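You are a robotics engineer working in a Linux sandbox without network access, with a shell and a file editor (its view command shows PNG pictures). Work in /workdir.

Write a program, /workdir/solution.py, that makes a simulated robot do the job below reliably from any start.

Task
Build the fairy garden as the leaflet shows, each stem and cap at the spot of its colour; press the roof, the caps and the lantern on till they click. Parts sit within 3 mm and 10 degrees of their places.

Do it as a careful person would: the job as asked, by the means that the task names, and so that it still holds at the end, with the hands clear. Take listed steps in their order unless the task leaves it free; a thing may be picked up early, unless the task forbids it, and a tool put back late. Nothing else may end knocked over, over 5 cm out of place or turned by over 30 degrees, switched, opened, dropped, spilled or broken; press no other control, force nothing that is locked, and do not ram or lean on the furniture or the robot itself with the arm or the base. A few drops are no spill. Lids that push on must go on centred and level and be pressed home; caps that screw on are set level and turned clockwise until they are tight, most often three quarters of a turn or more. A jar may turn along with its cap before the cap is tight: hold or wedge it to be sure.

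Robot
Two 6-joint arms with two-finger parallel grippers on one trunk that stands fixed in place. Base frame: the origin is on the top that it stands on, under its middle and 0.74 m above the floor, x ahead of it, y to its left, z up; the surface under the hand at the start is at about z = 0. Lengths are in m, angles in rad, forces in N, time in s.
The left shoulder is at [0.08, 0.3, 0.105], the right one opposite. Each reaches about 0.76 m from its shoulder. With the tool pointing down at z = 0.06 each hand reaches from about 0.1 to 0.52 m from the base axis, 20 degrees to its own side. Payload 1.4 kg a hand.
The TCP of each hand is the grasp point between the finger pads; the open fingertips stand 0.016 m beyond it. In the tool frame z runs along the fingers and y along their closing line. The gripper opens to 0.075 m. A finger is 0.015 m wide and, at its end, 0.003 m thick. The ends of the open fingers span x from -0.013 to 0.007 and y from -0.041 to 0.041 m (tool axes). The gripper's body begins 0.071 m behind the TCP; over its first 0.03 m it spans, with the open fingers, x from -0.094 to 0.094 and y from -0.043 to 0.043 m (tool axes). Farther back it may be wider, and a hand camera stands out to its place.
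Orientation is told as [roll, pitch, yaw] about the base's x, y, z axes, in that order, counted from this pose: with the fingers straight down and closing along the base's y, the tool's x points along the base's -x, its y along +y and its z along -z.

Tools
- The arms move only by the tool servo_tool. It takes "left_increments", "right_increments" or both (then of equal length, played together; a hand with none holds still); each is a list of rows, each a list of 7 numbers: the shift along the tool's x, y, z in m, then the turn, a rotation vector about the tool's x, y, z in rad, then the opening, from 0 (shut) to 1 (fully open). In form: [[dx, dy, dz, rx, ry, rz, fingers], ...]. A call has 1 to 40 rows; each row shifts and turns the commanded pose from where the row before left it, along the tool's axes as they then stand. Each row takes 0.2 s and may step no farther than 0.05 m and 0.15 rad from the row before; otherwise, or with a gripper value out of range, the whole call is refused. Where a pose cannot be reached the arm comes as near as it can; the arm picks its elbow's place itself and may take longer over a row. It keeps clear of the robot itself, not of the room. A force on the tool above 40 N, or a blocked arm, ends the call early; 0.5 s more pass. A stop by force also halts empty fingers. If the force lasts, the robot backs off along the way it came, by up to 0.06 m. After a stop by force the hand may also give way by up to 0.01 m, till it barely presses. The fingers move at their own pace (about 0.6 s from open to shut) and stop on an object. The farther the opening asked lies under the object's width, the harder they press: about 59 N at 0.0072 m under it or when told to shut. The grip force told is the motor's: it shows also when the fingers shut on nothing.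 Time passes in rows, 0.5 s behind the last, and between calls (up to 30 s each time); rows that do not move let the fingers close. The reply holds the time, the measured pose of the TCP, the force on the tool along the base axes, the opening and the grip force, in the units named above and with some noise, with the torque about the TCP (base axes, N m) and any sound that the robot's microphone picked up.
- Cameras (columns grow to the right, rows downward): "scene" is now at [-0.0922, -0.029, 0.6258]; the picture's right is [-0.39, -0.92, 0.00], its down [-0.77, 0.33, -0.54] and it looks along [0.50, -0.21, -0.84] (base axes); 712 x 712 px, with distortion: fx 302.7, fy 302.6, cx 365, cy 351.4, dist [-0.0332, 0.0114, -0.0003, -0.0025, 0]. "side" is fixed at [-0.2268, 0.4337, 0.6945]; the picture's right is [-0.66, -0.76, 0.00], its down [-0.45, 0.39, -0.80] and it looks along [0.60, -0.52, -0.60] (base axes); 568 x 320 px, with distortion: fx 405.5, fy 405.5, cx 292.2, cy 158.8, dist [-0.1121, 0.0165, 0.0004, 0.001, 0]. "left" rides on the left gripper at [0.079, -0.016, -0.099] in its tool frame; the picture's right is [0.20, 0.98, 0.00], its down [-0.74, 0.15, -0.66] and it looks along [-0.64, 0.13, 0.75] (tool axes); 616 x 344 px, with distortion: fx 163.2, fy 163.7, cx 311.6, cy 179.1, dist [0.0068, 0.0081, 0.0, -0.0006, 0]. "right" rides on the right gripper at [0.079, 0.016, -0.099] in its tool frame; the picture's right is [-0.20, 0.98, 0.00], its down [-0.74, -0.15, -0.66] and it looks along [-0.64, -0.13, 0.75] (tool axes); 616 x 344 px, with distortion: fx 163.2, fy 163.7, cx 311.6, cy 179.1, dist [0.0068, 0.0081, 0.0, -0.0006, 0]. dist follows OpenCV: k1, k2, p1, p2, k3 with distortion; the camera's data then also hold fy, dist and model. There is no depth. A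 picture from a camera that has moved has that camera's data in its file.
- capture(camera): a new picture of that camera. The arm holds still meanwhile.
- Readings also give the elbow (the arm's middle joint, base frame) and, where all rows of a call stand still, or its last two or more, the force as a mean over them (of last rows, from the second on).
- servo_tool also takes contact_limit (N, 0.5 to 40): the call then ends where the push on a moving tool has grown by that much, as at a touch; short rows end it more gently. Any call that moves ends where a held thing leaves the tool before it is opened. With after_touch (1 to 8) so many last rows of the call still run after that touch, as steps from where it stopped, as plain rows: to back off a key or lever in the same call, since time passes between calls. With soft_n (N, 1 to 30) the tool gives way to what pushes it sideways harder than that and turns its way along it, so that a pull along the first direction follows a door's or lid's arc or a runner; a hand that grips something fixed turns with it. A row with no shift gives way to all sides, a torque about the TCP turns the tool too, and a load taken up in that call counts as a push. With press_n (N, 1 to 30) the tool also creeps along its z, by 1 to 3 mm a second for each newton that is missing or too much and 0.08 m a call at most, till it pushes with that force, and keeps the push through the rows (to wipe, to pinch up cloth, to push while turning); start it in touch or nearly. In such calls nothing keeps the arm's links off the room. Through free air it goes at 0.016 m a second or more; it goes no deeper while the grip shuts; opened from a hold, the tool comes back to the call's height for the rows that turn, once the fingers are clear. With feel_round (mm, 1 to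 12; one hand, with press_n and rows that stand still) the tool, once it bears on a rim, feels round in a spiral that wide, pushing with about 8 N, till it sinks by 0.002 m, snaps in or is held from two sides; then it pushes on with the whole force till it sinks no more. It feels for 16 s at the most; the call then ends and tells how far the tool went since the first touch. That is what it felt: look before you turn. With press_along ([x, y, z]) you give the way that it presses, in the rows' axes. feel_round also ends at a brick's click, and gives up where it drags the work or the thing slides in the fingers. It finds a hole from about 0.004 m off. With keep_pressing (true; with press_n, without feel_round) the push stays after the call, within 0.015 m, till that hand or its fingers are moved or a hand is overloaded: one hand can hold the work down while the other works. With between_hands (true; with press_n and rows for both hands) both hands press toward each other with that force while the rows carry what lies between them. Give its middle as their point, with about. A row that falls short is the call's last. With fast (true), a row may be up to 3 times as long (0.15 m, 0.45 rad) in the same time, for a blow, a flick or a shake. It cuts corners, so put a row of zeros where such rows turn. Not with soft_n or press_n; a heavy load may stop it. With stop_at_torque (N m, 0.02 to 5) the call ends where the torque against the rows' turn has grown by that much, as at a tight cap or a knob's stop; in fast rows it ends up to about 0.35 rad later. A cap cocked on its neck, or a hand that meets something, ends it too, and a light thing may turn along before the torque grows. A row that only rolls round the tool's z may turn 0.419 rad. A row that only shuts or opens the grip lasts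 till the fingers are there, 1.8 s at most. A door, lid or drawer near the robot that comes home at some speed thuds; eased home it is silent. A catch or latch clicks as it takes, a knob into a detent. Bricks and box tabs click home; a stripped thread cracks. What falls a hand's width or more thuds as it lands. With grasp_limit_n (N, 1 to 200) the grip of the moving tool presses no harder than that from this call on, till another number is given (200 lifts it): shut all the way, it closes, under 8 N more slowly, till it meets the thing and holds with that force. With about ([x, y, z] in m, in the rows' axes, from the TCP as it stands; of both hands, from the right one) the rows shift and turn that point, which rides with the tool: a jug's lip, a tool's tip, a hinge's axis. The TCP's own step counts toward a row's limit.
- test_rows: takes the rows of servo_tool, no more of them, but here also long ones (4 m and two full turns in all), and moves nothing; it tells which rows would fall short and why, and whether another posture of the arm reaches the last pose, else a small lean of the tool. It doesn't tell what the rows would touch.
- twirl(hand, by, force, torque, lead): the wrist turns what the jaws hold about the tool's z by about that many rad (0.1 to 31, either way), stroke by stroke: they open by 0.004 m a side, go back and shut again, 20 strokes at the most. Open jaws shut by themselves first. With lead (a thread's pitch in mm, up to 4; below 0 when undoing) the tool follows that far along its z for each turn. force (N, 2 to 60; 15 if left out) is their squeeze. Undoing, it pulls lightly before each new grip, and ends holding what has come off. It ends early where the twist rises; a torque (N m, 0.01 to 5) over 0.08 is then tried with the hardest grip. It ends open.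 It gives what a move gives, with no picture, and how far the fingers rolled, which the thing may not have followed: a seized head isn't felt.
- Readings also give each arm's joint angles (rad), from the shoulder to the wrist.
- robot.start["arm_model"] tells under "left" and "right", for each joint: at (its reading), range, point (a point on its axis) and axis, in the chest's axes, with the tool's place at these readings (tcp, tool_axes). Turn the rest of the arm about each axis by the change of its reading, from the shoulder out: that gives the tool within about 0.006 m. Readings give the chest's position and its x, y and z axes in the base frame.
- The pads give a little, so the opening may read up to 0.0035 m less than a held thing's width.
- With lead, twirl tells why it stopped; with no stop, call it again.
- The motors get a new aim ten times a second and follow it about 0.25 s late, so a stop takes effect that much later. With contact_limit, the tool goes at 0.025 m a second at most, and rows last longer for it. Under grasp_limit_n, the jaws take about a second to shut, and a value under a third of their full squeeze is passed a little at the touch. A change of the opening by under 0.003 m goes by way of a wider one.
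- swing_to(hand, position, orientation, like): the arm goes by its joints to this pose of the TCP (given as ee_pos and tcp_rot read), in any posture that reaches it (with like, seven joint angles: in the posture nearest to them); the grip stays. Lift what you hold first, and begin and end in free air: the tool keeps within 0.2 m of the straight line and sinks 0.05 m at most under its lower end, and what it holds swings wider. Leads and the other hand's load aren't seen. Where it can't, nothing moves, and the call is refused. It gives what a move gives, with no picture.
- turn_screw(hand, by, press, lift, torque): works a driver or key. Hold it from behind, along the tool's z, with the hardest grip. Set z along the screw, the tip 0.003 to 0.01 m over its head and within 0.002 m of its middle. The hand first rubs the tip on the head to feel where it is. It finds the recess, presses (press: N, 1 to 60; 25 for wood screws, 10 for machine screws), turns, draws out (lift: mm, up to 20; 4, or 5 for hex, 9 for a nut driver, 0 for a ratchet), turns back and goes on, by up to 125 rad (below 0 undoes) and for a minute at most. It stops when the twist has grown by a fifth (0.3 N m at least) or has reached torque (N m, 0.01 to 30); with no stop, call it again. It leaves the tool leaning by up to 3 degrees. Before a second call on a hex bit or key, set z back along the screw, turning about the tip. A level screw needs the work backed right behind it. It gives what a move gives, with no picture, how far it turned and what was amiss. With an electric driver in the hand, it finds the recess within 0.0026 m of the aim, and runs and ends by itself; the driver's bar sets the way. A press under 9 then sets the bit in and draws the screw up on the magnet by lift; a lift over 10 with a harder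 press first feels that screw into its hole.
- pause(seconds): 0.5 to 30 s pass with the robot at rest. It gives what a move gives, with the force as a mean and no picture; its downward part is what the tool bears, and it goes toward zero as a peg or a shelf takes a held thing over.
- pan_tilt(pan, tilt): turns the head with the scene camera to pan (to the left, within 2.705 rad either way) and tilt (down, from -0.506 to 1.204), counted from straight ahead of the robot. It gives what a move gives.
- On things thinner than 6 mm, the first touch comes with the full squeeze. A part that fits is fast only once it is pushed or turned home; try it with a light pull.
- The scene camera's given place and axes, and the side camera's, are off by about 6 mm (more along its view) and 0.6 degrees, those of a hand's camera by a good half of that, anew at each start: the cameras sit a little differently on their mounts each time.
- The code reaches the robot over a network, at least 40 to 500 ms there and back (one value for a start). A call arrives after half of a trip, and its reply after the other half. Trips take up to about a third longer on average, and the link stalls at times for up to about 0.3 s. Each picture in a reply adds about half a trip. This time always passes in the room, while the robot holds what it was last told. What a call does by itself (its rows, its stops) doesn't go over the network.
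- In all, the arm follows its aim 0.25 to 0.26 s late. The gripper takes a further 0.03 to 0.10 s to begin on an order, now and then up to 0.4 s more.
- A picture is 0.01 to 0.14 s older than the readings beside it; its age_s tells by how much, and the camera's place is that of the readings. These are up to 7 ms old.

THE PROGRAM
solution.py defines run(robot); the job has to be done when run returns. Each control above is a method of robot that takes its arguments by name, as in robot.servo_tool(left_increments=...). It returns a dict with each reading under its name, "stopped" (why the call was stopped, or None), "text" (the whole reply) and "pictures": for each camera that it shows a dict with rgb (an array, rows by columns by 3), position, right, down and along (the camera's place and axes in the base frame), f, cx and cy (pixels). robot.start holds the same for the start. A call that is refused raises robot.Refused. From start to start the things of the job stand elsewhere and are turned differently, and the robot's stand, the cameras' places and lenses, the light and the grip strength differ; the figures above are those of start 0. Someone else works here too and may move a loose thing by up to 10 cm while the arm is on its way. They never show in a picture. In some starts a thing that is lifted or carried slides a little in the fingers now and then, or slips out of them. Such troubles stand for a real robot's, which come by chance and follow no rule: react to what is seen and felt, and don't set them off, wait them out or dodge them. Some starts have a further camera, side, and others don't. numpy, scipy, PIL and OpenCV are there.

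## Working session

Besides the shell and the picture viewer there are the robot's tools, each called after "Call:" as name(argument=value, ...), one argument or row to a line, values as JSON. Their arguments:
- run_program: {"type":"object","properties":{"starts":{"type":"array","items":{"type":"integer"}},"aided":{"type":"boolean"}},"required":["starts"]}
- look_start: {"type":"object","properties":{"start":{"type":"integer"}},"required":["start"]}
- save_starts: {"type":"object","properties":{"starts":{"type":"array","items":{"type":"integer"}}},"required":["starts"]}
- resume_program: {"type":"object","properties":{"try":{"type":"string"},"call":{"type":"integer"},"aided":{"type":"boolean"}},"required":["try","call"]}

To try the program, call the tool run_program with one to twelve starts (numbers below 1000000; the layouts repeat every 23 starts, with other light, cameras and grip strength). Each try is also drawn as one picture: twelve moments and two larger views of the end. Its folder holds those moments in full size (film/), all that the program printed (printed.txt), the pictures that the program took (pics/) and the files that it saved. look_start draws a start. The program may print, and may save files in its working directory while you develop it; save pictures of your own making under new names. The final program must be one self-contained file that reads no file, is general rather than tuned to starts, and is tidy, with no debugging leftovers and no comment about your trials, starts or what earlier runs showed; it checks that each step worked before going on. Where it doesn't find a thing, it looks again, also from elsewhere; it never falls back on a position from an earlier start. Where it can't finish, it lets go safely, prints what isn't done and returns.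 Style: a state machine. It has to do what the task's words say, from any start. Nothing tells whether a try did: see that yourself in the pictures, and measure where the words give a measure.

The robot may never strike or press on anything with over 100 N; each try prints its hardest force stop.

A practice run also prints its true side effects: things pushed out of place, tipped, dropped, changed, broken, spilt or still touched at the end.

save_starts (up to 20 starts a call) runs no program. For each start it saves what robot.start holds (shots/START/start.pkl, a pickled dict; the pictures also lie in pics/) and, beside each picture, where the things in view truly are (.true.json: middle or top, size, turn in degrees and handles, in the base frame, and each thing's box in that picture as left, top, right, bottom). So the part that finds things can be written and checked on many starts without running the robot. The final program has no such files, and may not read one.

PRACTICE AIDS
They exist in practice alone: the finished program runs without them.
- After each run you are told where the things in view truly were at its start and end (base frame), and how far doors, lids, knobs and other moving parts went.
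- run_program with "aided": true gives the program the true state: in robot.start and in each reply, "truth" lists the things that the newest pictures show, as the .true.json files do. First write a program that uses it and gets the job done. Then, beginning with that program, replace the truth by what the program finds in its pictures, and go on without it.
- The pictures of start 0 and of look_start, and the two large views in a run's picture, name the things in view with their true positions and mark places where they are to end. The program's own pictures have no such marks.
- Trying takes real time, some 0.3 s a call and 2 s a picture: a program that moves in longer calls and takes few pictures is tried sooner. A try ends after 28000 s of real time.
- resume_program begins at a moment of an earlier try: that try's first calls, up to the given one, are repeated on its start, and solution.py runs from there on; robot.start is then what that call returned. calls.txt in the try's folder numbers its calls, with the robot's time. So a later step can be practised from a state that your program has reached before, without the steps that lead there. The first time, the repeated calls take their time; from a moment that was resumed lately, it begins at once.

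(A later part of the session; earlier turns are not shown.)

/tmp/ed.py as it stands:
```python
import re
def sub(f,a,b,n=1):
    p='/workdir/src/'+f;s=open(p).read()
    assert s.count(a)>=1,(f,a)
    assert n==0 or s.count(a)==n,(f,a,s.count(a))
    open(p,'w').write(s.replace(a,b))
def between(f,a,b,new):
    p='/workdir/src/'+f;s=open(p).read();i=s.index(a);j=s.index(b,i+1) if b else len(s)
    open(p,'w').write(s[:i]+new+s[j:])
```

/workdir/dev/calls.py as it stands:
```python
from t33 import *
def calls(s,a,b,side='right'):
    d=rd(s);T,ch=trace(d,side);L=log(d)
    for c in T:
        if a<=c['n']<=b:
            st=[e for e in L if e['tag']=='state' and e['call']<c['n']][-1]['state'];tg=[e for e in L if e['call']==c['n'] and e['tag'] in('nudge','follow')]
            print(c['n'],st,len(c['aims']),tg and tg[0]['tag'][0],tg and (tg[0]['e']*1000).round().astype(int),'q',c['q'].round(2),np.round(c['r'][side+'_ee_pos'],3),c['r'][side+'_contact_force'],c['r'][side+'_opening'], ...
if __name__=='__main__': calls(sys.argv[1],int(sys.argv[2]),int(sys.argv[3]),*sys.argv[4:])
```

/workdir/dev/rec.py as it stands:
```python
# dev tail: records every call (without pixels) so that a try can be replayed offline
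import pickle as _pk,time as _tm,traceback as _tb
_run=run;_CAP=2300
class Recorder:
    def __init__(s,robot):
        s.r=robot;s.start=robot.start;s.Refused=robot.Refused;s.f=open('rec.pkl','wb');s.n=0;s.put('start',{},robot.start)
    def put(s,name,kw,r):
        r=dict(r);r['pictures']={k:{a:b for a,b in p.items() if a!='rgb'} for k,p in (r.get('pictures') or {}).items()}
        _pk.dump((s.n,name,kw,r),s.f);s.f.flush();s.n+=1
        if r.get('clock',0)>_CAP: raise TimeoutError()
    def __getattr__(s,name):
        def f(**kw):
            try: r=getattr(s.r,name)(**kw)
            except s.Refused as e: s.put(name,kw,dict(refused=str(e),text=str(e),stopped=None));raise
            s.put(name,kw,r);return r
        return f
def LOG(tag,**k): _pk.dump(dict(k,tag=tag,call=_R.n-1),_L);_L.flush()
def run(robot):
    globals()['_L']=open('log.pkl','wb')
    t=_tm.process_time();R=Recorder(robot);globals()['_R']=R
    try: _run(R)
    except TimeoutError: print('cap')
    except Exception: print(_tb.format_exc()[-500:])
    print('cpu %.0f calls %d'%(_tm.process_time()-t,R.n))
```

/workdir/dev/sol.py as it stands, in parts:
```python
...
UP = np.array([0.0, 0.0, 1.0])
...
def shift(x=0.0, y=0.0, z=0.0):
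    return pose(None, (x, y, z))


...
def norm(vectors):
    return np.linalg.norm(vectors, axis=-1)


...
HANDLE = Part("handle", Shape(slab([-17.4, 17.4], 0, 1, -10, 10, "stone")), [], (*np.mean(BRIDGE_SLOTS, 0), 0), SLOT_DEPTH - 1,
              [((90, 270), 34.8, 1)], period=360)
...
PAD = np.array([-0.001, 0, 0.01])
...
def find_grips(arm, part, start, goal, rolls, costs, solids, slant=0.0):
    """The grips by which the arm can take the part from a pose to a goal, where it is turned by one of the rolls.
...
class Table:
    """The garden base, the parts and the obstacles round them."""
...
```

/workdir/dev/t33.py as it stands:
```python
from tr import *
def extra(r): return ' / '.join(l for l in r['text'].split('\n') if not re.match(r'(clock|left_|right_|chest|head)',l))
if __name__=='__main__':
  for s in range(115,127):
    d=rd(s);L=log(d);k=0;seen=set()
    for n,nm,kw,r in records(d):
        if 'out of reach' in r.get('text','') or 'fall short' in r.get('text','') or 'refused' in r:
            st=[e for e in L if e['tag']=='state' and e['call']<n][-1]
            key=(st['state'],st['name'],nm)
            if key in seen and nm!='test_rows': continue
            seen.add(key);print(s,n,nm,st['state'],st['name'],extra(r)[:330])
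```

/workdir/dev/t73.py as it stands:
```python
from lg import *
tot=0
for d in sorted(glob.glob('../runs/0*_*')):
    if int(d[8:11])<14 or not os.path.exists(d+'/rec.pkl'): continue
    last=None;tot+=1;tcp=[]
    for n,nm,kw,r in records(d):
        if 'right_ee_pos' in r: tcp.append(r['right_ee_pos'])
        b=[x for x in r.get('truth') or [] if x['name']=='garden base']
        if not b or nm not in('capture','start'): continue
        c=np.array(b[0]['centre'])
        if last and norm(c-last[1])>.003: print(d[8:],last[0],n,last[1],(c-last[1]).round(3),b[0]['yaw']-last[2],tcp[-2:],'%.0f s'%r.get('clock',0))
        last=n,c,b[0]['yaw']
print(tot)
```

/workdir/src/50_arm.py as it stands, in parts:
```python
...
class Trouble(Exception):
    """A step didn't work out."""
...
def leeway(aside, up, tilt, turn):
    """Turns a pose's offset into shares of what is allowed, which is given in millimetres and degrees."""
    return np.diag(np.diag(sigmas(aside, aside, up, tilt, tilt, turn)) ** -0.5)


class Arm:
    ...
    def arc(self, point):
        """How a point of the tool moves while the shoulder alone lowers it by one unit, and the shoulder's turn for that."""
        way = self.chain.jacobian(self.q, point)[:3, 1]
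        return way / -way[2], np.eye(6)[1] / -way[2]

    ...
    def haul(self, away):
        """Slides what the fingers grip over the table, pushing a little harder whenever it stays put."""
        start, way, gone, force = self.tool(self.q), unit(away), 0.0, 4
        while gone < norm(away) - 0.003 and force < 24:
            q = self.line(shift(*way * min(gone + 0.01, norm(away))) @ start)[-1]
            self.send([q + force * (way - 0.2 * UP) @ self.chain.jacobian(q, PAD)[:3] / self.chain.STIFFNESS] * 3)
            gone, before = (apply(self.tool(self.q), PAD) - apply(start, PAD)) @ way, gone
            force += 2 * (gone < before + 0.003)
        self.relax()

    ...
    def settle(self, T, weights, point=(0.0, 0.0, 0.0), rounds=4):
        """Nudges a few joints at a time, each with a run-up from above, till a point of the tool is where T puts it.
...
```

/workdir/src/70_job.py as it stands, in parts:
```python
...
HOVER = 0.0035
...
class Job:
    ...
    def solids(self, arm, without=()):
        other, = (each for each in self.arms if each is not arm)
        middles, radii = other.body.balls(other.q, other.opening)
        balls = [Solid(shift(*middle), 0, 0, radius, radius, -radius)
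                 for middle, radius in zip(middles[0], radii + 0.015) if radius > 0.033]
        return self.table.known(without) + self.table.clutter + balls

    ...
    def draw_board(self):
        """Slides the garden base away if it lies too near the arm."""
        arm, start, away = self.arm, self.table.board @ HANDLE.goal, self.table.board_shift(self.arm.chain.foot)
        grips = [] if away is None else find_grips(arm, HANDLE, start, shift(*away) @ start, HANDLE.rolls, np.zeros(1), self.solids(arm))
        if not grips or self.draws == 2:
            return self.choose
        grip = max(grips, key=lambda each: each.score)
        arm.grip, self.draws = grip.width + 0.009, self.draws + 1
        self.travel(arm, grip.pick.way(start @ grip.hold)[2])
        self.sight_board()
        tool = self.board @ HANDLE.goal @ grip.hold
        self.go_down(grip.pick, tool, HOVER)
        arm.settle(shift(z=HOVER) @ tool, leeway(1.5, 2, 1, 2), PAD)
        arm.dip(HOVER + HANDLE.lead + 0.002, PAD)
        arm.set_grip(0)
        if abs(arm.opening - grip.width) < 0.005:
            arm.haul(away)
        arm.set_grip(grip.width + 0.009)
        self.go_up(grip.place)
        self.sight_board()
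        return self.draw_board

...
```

```bash
cd /workdir/dev && export OMP_NUM_THREADS=1 OPENBLAS_NUM_THREADS=1 && python3 calls.py 185 40 90 | grep "draw\|recover" | head -40; python3 calls.py 194 40 90 | grep "draw\|recover" | head -24
```

```text
43 draw_board 12 f [ 4 -3  3  5 -5  1] q [ 0.01 -0.25  2.14  1.24  1.57  0.08] [ 0.224 -0.294  0.099] [-1.3, -0.9, -0.6] 0.0439 
46 draw_board 6 f [-1 -1 -3  8 -5  0] q [ 0.01 -0.22  2.25  1.11  1.57  0.08] [ 0.225 -0.294  0.067] [-0.5, -0.3, -0.6] 0.0439 
47 draw_board 7 f [-1  2 -3  1 -4 -1] q [ 0.01 -0.2   2.32  1.01  1.57  0.08] [ 0.226 -0.294  0.045] [0.8, -0.8, -0.3] 0.0439 
48 draw_board 6 [] [] q [ 0.01 -0.13  2.32  1.01  1.57  0.08] [ 0.222 -0.294  0.036] [-4.8, 0.5, 3.2] 0.0439 
49 draw_board 5 [] [] q [ 0.01 -0.13  2.32  1.01  1.57  0.08] [ 0.222 -0.294  0.036] [-3.3, 0.3, -0.2] 0.0347 
50 draw_board 3 [] [] q [ 0.01 -0.1   2.3   1.    1.57  0.09] [ 0.228 -0.294  0.035] [-10.2, -0.3, 0.4] 0.0347 
51 draw_board 3 [] [] q [ 0.01 -0.08  2.28  1.    1.57  0.09] [ 0.233 -0.294  0.035] [-10.0, 0.2, 0.3] 0.0347 
52 draw_board 3 [] [] q [ 0.01 -0.06  2.27  1.01  1.57  0.09] [ 0.234 -0.294  0.035] [-12.8, -0.6, 0.4] 0.0347 
53 draw_board 3 [] [] q [ 0.01 -0.06  2.27  1.01  1.57  0.09] [ 0.234 -0.294  0.035] [-13.1, -0.6, -0.2] 0.0347 
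54 draw_board 3 [] [] q [ 0.01 -0.05  2.26  1.01  1.57  0.09] [ 0.235 -0.293  0.035] [-14.5, -1.0, -0.5] 0.0347 
55 draw_board 3 [] [] q [ 0.01 -0.05  2.26  1.01  1.57  0.09] [ 0.236 -0.294  0.035] [-17.8, 1.1, 0.3] 0.0347 
56 draw_board 3 [] [] q [ 0.01 -0.04  2.26  1.01  1.57  0.09] [ 0.236 -0.294  0.034] [-19.1, -0.5, -0.7] 0.0347 
57 draw_board 3 [] [] q [ 0.01 -0.04  2.25  1.    1.57  0.09] [ 0.241 -0.294  0.035] [-19.1, -1.2, -0.2] 0.0347 
58 draw_board 3 [] [] q [ 0.01 -0.03  2.23  0.98  1.57  0.09] [ 0.252 -0.294  0.034] [-20.6, 0.3, 2.1] 0.0347 
59 draw_board 3 [] [] q [0.01 0.01 2.18 0.91 1.57 0.09] [ 0.284 -0.294  0.034] [-16.5, -0.2, 0.4] 0.0347 
60 draw_board 4 [] [] q [0.01 0.01 2.18 0.92 1.57 0.09] [ 0.281 -0.294  0.034] [-2.0, 0.9, 0.2] 0.0347 
61 draw_board 5 [] [] q [0.01 0.01 2.18 0.92 1.57 0.09] [ 0.281 -0.294  0.034] [1.4, -0.2, 0.6] 0.0436 
63 draw_board 13 f [-1 -1  4 -5  0 -1] q [ 0.01 -0.05  2.    1.15  1.57  0.09] [ 0.282 -0.295  0.092] [-2.2, 0.6, -1.4] 0.0436 
43 draw_board 12 f [ -1   0   0   4 -14   4] q [ 0.   -0.2   2.12  1.24  1.52  0.04] [ 0.232 -0.29   0.097] [0.1, 0.2, -1.8] 0.044 
46 draw_board 6 f [ 1  0  0 -1 -6  4] q [ 0.   -0.18  2.23  1.1   1.53  0.04] [ 0.232 -0.291  0.064] [-0.1, 0.4, 0.1] 0.044 
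47 draw_board 7 f [ 1  0  0 -1 -5  2] q [ 0.   -0.15  2.3   1.    1.53  0.04] [ 0.232 -0.291  0.043] [1.5, 0.0, 0.5] 0.044 
48 draw_board 6 [] [] q [ 0.   -0.09  2.29  1.02  1.53  0.04] [ 0.229 -0.291  0.037] [-3.0, -0.2, 7.0] 0.044 
49 draw_board 5 [] [] q [ 0.   -0.09  2.28  1.02  1.53  0.04] [ 0.229 -0.291  0.037] [-0.4, -0.4, -0.9] 0.0 
50 draw_board 5 [] [] q [ 0.   -0.09  2.28  1.02  1.53  0.04] [ 0.229 -0.29   0.037] [0.2, -0.9, -0.4] 0.0437 
51 draw_board 13 f [ 0 -1 -1  0  0  0] q [ 0.   -0.15  2.1   1.26  1.53  0.04] [ 0.23  -0.29   0.096] [0.4, -1.7, -0.2] 0.0437 
54 draw_board 4 f [-4 -6 -2  0 -5 -2] q [ 0.   -0.2   2.12  1.23  1.53  0.04] [ 0.232 -0.29   0.098] [-0.1, -0.5, 0.4] 0.0437 
56 draw_board 6 f [ 1 -8  5 -1 -3  1] q [ 0.   -0.18  2.24  1.1   1.53  0.04] [ 0.231 -0.29   0.064] [-2.2, -0.5, -1.0] 0.0437 
57 draw_board 7 f [-2 -4  1 -1 -2  2] q [ 0.   -0.15  2.3   1.    1.53  0.04] [ 0.232 -0.291  0.043] [-2.2, 0.4, -1.0] 0.0437 
58 draw_board 6 [] [] q [ 0.   -0.09  2.29  1.02  1.53  0.04] [ 0.229 -0.291  0.037] [-2.9, -0.6, 7.2] 0.0437 
59 draw_board 5 [] [] q [ 0.   -0.09  2.29  1.02  1.53  0.04] [ 0.228 -0.29   0.037] [1.1, -0.1, -0.3] 0.0 
60 draw_board 5 [] [] q [ 0.   -0.09  2.29  1.02  1.53  0.04] [ 0.228 -0.29   0.037] [0.6, -0.7, -0.6] 0.044 
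61 draw_board 13 f [-1 -4 -1  1 -1 -1] q [ 0.   -0.15  2.1   1.26  1.53  0.04] [ 0.23  -0.29   0.096] [-1.0, -0.2, -0.3] 0.044 
```

```bash
cd /tmp && cat > e6.py <<'EOF'
from ed import *
sub('70_job.py','''        arm.settle(shift(z=HOVER) @ tool, leeway(1.5, 2, 1, 2), PAD)
''','''        arm.settle(shift(*-HOVER * arm.arc(PAD)[0]) @ tool @ shift(-0.002), leeway(1.2, 2, 1, 2), PAD)
''')
sub('70_job.py','''        grips = [] if away is None else find_grips(arm, HANDLE, start, shift(*away) @ start, HANDLE.rolls, np.zeros(1), self.solids(arm))
        if not grips or self.draws == 2:
            return self.choose
''','''        if away is None or self.draws == 3:
            return self.choose
        grips = find_grips(arm, HANDLE, start, shift(*away) @ start, HANDLE.rolls, np.zeros(1), self.solids(arm))
        if not grips:
            raise Trouble("no way to slide the garden base")
''')
sub('50_arm.py','force * (way - 0.2 * UP) @','force * way @')
sub('50_arm.py','''        while gone < norm(away) - 0.003 and force < 24:
''','''        while gone < norm(away) and force < 28:
''')
sub('50_arm.py','''shift(*way * min(gone + 0.01, norm(away))) @ start''','''shift(*way * (gone + 0.01)) @ start''')
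sub('50_arm.py','''            force += 2 * (gone < before + 0.003)
''','''            force += max(2 - (gone - before) / 0.003, -3)
''')
EOF
python3 e6.py; cd /workdir; cat > dev/drag.py <<'EOF'
# dev tail
import os as _os
_CAP=250
NEAREST=0.16
if _os.getcwd().endswith(('194','191','185')):
    NEAREST=0.118;_CAP=330
    _bs=Table.board_shift;_first=[1]
    def _f(s,foot):
        if _first: _first.pop();return np.array([0.202-s.board[0,3],0,0])
        return _bs(s,foot)
    Table.board_shift=_f
EOF
./build.sh rec.py drag.py
```

```text
(no output)
```

Call:
run_program(
  starts=[194,191,185,183],
  aided=true,
)

```text
start 194: the program ran to its end; ended at 331 s after 198 calls; force stops 0; side effects: none; picture: runs/027_start194/film.png
truly, at the start (base frame, m): garden base middle [0.267, -0.284, 0.015], turned -93.0 degrees; electric tea light middle [0.102, -0.129, 0.017], turned -114.0 degrees; lower storey middle [0.278, -0.094, 0.023], turned -90.0 degrees; upper storey middle [0.393, -0.083, 0.019], turned -77.0 degrees; chimney pot middle [0.418, -0.203, 0.01], turned -100.0 degrees; cottage door middle [0.211, 0.0, 0.025], turned -86.0 degrees; picket fence middle [0.251, 0.002, 0.021], turned -86.0 degrees; picket fence middle [0.291, 0.005, 0.021], turned -86.0 degrees; picket fence middle [0.331, 0.008, 0.021], turned -86.0 degrees; tall stem middle [0.414, -0.37, 0.03], turned -124.0 degrees; medium stem middle [0.371, -0.497, 0.023], turned -68.0 degrees; short stem middle [0.369, -0.54, 0.016], turned -80.0 degrees; lamp post middle [0.478, -0.478, 0.033], turned -71.0 degrees; tree stump middle [0.456, -0.627, 0.01], turned -120.0 degrees; little bridge middle [0.11, -0.514, 0.016], turned -62.0 degrees; cottage roof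 middle [0.418, 0.02, 0.032], turned -89.0 degrees
truly, at the end (base frame, m): garden base middle [0.258, -0.283, 0.015], turned -92.0 degrees; electric tea light middle [0.298, -0.209, 0.037], turned -149.0 degrees; lower storey middle [0.298, -0.209, 0.043], turned -91.0 degrees; upper storey middle [0.393, -0.083, 0.019], turned -77.0 degrees; chimney pot middle [0.418, -0.203, 0.01], turned -100.0 degrees; cottage door middle [0.263, -0.208, 0.033], turned -92.0 degrees; picket fence middle [0.251, 0.002, 0.021], turned -86.0 degrees; picket fence middle [0.291, 0.005, 0.021], turned -86.0 degrees; picket fence middle [0.331, 0.008, 0.021], turned -86.0 degrees; tall stem middle [0.414, -0.37, 0.03], turned -124.0 degrees; medium stem middle [0.371, -0.497, 0.023], turned -68.0 degrees; short stem middle [0.369, -0.54, 0.016], turned -80.0 degrees; lamp post middle [0.478, -0.478, 0.033], turned -71.0 degrees; tree stump middle [0.456, -0.627, 0.01], turned -120.0 degrees; little bridge middle [0.11, -0.514, 0.016], turned -62.0 degrees; cottage roof middle [0.418, 0.02, 0.032], turned -89.0 degrees
cap
cpu 16 calls 199

start 191: the program ran to its end; ended at 332 s after 175 calls; force stops 0; side effects: none; picture: runs/027_start191/film.png
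truly, at the start (base frame, m): garden base middle [0.259, -0.336, 0.015], turned -93.0 degrees; electric tea light middle [0.152, -0.149, 0.017], turned -61.0 degrees; lower storey middle [0.288, -0.14, 0.023], turned -123.0 degrees; upper storey middle [0.452, -0.251, 0.019], turned -112.0 degrees; chimney pot middle [0.356, -0.15, 0.01], turned -93.0 degrees; cottage door middle [0.087, -0.059, 0.025], turned -71.0 degrees; picket fence middle [0.125, -0.046, 0.021], turned -71.0 degrees; picket fence middle [0.163, -0.033, 0.021], turned -71.0 degrees; picket fence middle [0.201, -0.02, 0.021], turned -71.0 degrees; tall stem middle [0.476, -0.473, 0.03], turned -80.0 degrees; medium stem middle [0.436, -0.487, 0.023], turned -96.0 degrees; short stem middle [0.465, -0.65, 0.016], turned -97.0 degrees; lamp post middle [0.481, -0.531, 0.033], turned -58.0 degrees; tree stump middle [0.445, -0.699, 0.01], turned -85.0 degrees; little bridge middle [0.33, -0.545, 0.016], turned -103.0 degrees; cottage roof middle [0.484, -0.025, 0.032], turned -86.0 degrees
truly, at the end (base frame, m): garden base middle [0.259, -0.337, 0.015], turned -93.0 degrees; electric tea light middle [0.298, -0.264, 0.037], turned -93.0 degrees; lower storey middle [0.288, -0.14, 0.023], turned -123.0 degrees; upper storey middle [0.452, -0.251, 0.019], turned -112.0 degrees; chimney pot middle [0.356, -0.15, 0.01], turned -93.0 degrees; cottage door middle [0.264, -0.263, 0.033], turned -93.0 degrees; picket fence middle [0.125, -0.045, 0.021], turned -72.0 degrees; picket fence middle [0.163, -0.032, 0.021], turned -72.0 degrees; picket fence middle [0.201, -0.02, 0.021], turned -72.0 degrees; tall stem middle [0.476, -0.473, 0.03], turned -80.0 degrees; medium stem middle [0.436,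 -0.487, 0.023], turned -96.0 degrees; short stem middle [0.465, -0.65, 0.016], turned -97.0 degrees; lamp post middle [0.481, -0.531, 0.033], turned -58.0 degrees; tree stump middle [0.445, -0.699, 0.01], turned -85.0 degrees; little bridge middle [0.33, -0.545, 0.016], turned -103.0 degrees; cottage roof middle [0.484, -0.025, 0.032], turned -86.0 degrees
cap
cpu 20 calls 176

start 185: the program ran to its end; ended at 332 s after 208 calls; force stops 0; side effects: fg upper is still touched; picture: runs/027_start185/film.png
truly, at the start (base frame, m): garden base middle [0.259, -0.284, 0.015], turned -91.0 degrees; electric tea light middle [0.182, -0.09, 0.017], turned -99.0 degrees; lower storey middle [0.28, -0.095, 0.023], turned -92.0 degrees; upper storey middle [0.361, -0.091, 0.019], turned -115.0 degrees; chimney pot middle [0.45, -0.098, 0.01], turned -93.0 degrees; cottage door middle [0.232, -0.001, 0.025], turned -81.0 degrees; picket fence middle [0.272, 0.005, 0.021], turned -81.0 degrees; picket fence middle [0.311, 0.011, 0.021], turned -81.0 degrees; picket fence middle [0.351, 0.017, 0.021], turned -81.0 degrees; tall stem middle [0.37, -0.489, 0.03], turned -127.0 degrees; medium stem middle [0.403, -0.535, 0.023], turned -95.0 degrees; short stem middle [0.362, -0.637, 0.016], turned -128.0 degrees; lamp post middle [0.423, -0.384, 0.033], turned -59.0 degrees; tree stump middle [0.497, -0.555, 0.01], turned -98.0 degrees; little bridge middle [0.109, -0.478, 0.016], turned -95.0 degrees; cottage roof middle [0.431, 0.023, 0.032], turned -96.0 degrees
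truly, at the end (base frame, m): garden base middle [0.257, -0.283, 0.015], turned -91.0 degrees; electric tea light middle [0.294, -0.209, 0.037], turned -129.0 degrees; lower storey middle [0.294, -0.209, 0.043], turned -89.0 degrees; upper storey middle [0.362, -0.091, 0.095], turned -115.0 degrees; chimney pot middle [0.45, -0.098, 0.01], turned -93.0 degrees; cottage door middle [0.259, -0.209, 0.033], turned -91.0 degrees; picket fence middle [0.272, 0.005, 0.021], turned -81.0 degrees; picket fence middle [0.311, 0.011, 0.021], turned -81.0 degrees; picket fence middle [0.351, 0.017, 0.021], turned -81.0 degrees; tall stem middle [0.37, -0.489, 0.03], turned -127.0 degrees; medium stem middle [0.403, -0.535, 0.023], turned -95.0 degrees; short stem middle [0.362, -0.637, 0.016], turned -128.0 degrees; lamp post middle [0.423, -0.384, 0.033], turned -59.0 degrees; tree stump middle [0.497, -0.555, 0.01], turned -98.0 degrees; little bridge middle [0.109, -0.478, 0.016], turned -95.0 degrees; cottage roof middle [0.431, 0.023, 0.032], turned -96.0 degrees
cap
cpu 16 calls 209

start 183: the program ran to its end; ended at 251 s after 159 calls; force stops 0; side effects: fg lower is still touched; picture: runs/027_start183/film.png
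truly, at the start (base frame, m): garden base middle [0.271, -0.294, 0.015], turned -96.0 degrees; electric tea light middle [0.123, -0.134, 0.017], turned -98.0 degrees; lower storey middle [0.301, -0.078, 0.023], turned -81.0 degrees; upper storey middle [0.39, -0.09, 0.019], turned -82.0 degrees; chimney pot middle [0.433, -0.173, 0.01], turned -73.0 degrees; cottage door middle [0.226, 0.008, 0.025], turned -80.0 degrees; picket fence middle [0.265, 0.015, 0.021], turned -80.0 degrees; picket fence middle [0.305, 0.022, 0.021], turned -80.0 degrees; picket fence middle [0.344, 0.029, 0.021], turned -80.0 degrees; tall stem middle [0.372, -0.496, 0.03], turned -111.0 degrees; medium stem middle [0.384, -0.57, 0.023], turned -73.0 degrees; short stem middle [0.508, -0.557, 0.016], turned -83.0 degrees; lamp post middle [0.429, -0.455, 0.033], turned -59.0 degrees; tree stump middle [0.563, -0.532, 0.01], turned -100.0 degrees; little bridge middle [0.157, -0.563, 0.016], turned -110.0 degrees; cottage roof middle [0.493, 0.02, 0.032], turned -105.0 degrees
truly, at the end (base frame, m): garden base middle [0.312, -0.295, 0.015], turned -96.0 degrees; electric tea light middle [0.356, -0.224, 0.037], turned -135.0 degrees; lower storey middle [0.357, -0.224, 0.044], turned -97.0 degrees; upper storey middle [0.39, -0.09, 0.019], turned -82.0 degrees; chimney pot middle [0.433, -0.173, 0.01], turned -73.0 degrees; cottage door middle [0.322, -0.22, 0.033], turned -96.0 degrees; picket fence middle [0.266, 0.016, 0.021], turned -80.0 degrees; picket fence middle [0.305, 0.023, 0.021], turned -80.0 degrees; picket fence middle [0.345, 0.029, 0.021], turned -80.0 degrees; tall stem middle [0.372, -0.496, 0.03], turned -111.0 degrees; medium stem middle [0.384, -0.57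, 0.023], turned -73.0 degrees; short stem middle [0.508, -0.557, 0.016], turned -83.0 degrees; lamp post middle [0.429, -0.455, 0.033], turned -59.0 degrees; tree stump middle [0.563, -0.532, 0.01], turned -100.0 degrees; little bridge middle [0.157, -0.563, 0.016], turned -110.0 degrees; cottage roof middle [0.493, 0.02, 0.032], turned -105.0 degrees
cap
cpu 16 calls 160
```

```bash
cd /workdir/dev && export OMP_NUM_THREADS=1 OPENBLAS_NUM_THREADS=1 && sed -i 's/<14 or/<27 or/' t73.py && python3 t73.py; for s in 194 191 185 183; do python3 calls.py $s 40 140 | grep "draw_board 3 \|recover" | awk '{print}' | sed -E 's/.*\] \[ ?([0-9.]+) .*\] \[(-?[0-9.]+),.*\] (.*)/\1:\2/' | tr '\n' ' '; echo; done
```

```text
027_start183 46 67 [ 0.271 -0.294  0.015] [ 0.041 -0.001  0.   ] 0.0 [[0.2769, -0.301, 0.0327], [0.278, -0.3015, 0.0904]] 0 s
027_start185 45 84 [ 0.259 -0.284  0.015] [-0.052  0.001  0.   ] 0.0 [[0.1745, -0.2942, 0.033], [0.2048, -0.2944, 0.0843]] 0 s
027_start185 86 108 [ 0.207 -0.283  0.015] [0.05 0.   0.  ] 0.0 [[0.2259, -0.2948, 0.0343], [0.2713, -0.2948, 0.0754]] 0 s
027_start191 45 85 [ 0.259 -0.336  0.015] [-0.048  0.002  0.   ] 0.0 [[0.1766, -0.35, 0.03], [0.2064, -0.3525, 0.0829]] 0 s
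027_start191 87 108 [ 0.211 -0.334  0.015] [ 0.048 -0.003  0.   ] 0.0 [[0.2252, -0.3522, 0.0316], [0.2603, -0.3557, 0.079]] 0 s
027_start194 44 84 [ 0.267 -0.284  0.015] [-0.056  0.     0.   ] 0.0 [[0.1807, -0.2905, 0.0413], [0.1959, -0.2908, 0.0876]] 0 s
027_start194 86 108 [ 0.211 -0.284  0.015] [0.047 0.001 0.   ] 1.0 [[0.227, -0.2904, 0.0432], [0.2496, -0.2906, 0.0846]] 0 s
4
0.235:13.4 0.235:16.1 0.234:14.8 0.232:19.1 0.23:16.8 0.227:18.1 0.227:18.8 0.227:21.6 0.226:21.5 0.219:17.1 0.207:15.6 0.19:11.2 0.181:11.3 0.181:-14.2 0.182:-11.3 0.182:-16.4 0.186:-16.6 0.19:-18.1 0.196:-16.9 0.203:-16.7 0.208:-17.6 0.215:-17.4 0.22:-18.0 0.225:-19.0 0.23:-18.2 0.227:-2.5 
0.225:13.2 0.224:14.9 0.223:15.8 0.222:18.0 0.221:19.3 0.21:10.2 0.202:15.3 0.198:16.7 0.192:16.3 0.185:16.3 0.177:14.0 0.173:15.8 0.173:15.0 0.178:-15.3 0.18:-13.4 0.184:-16.0 0.188:-16.3 0.193:-17.6 0.196:-17.6 0.203:-18.9 0.211:-16.3 0.216:-17.1 0.222:-17.9 0.228:-18.1 0.225:3.5 
0.227:12.7 0.225:13.1 0.224:15.6 0.224:19.1 0.223:19.1 0.223:21.0 0.21:12.1 0.198:14.7 0.191:16.0 0.188:16.5 0.184:15.7 0.172:11.9 0.171:15.8 0.176:-12.6 0.176:-15.6 0.18:-17.0 0.184:-16.6 0.189:-17.4 0.196:-18.2 0.201:-18.0 0.207:-16.0 0.212:-17.9 0.217:-18.8 0.223:-19.4 0.229:-18.7 0.226:-0.5 
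0.236:-12.1 0.237:-13.3 0.237:-15.2 0.238:-16.5 0.238:-19.5 0.252:-17.3 0.256:-17.8 0.269:-15.6 0.27:-17.2 0.27:-17.5 0.277:-18.5 
```

```bash
cd /workdir && cat build.sh && wc -l src/*.py
```

```text
#!/bin/bash
# ./build.sh            -> final solution.py (lines ending in #dev are dropped);  ./build.sh tail.py -> with a development tail
cd /workdir; (cat src/*.py; echo; echo "def LOG(*a, **k): pass") > dev/sol.py
if [ $# = 0 ]; then cat src/*.py | grep -v '#dev$' > solution.py; else cp dev/sol.py solution.py; fi
for t in "$@"; do echo >> solution.py; cat dev/$t >> solution.py; done
   102 src/00_head.py
    48 src/10_board.py
   130 src/20_chain.py
   143 src/30_view.py
    11 src/32_paints.py
   158 src/34_shape.py
   111 src/36_kit.py
   126 src/38_parts.py
    35 src/40_findboard.py
    75 src/42_room.py
    97 src/44_search.py
   117 src/46_body.py
   220 src/50_arm.py
   146 src/55_grip.py
   292 src/60_table.py
   644 src/70_job.py
  2455 total
```

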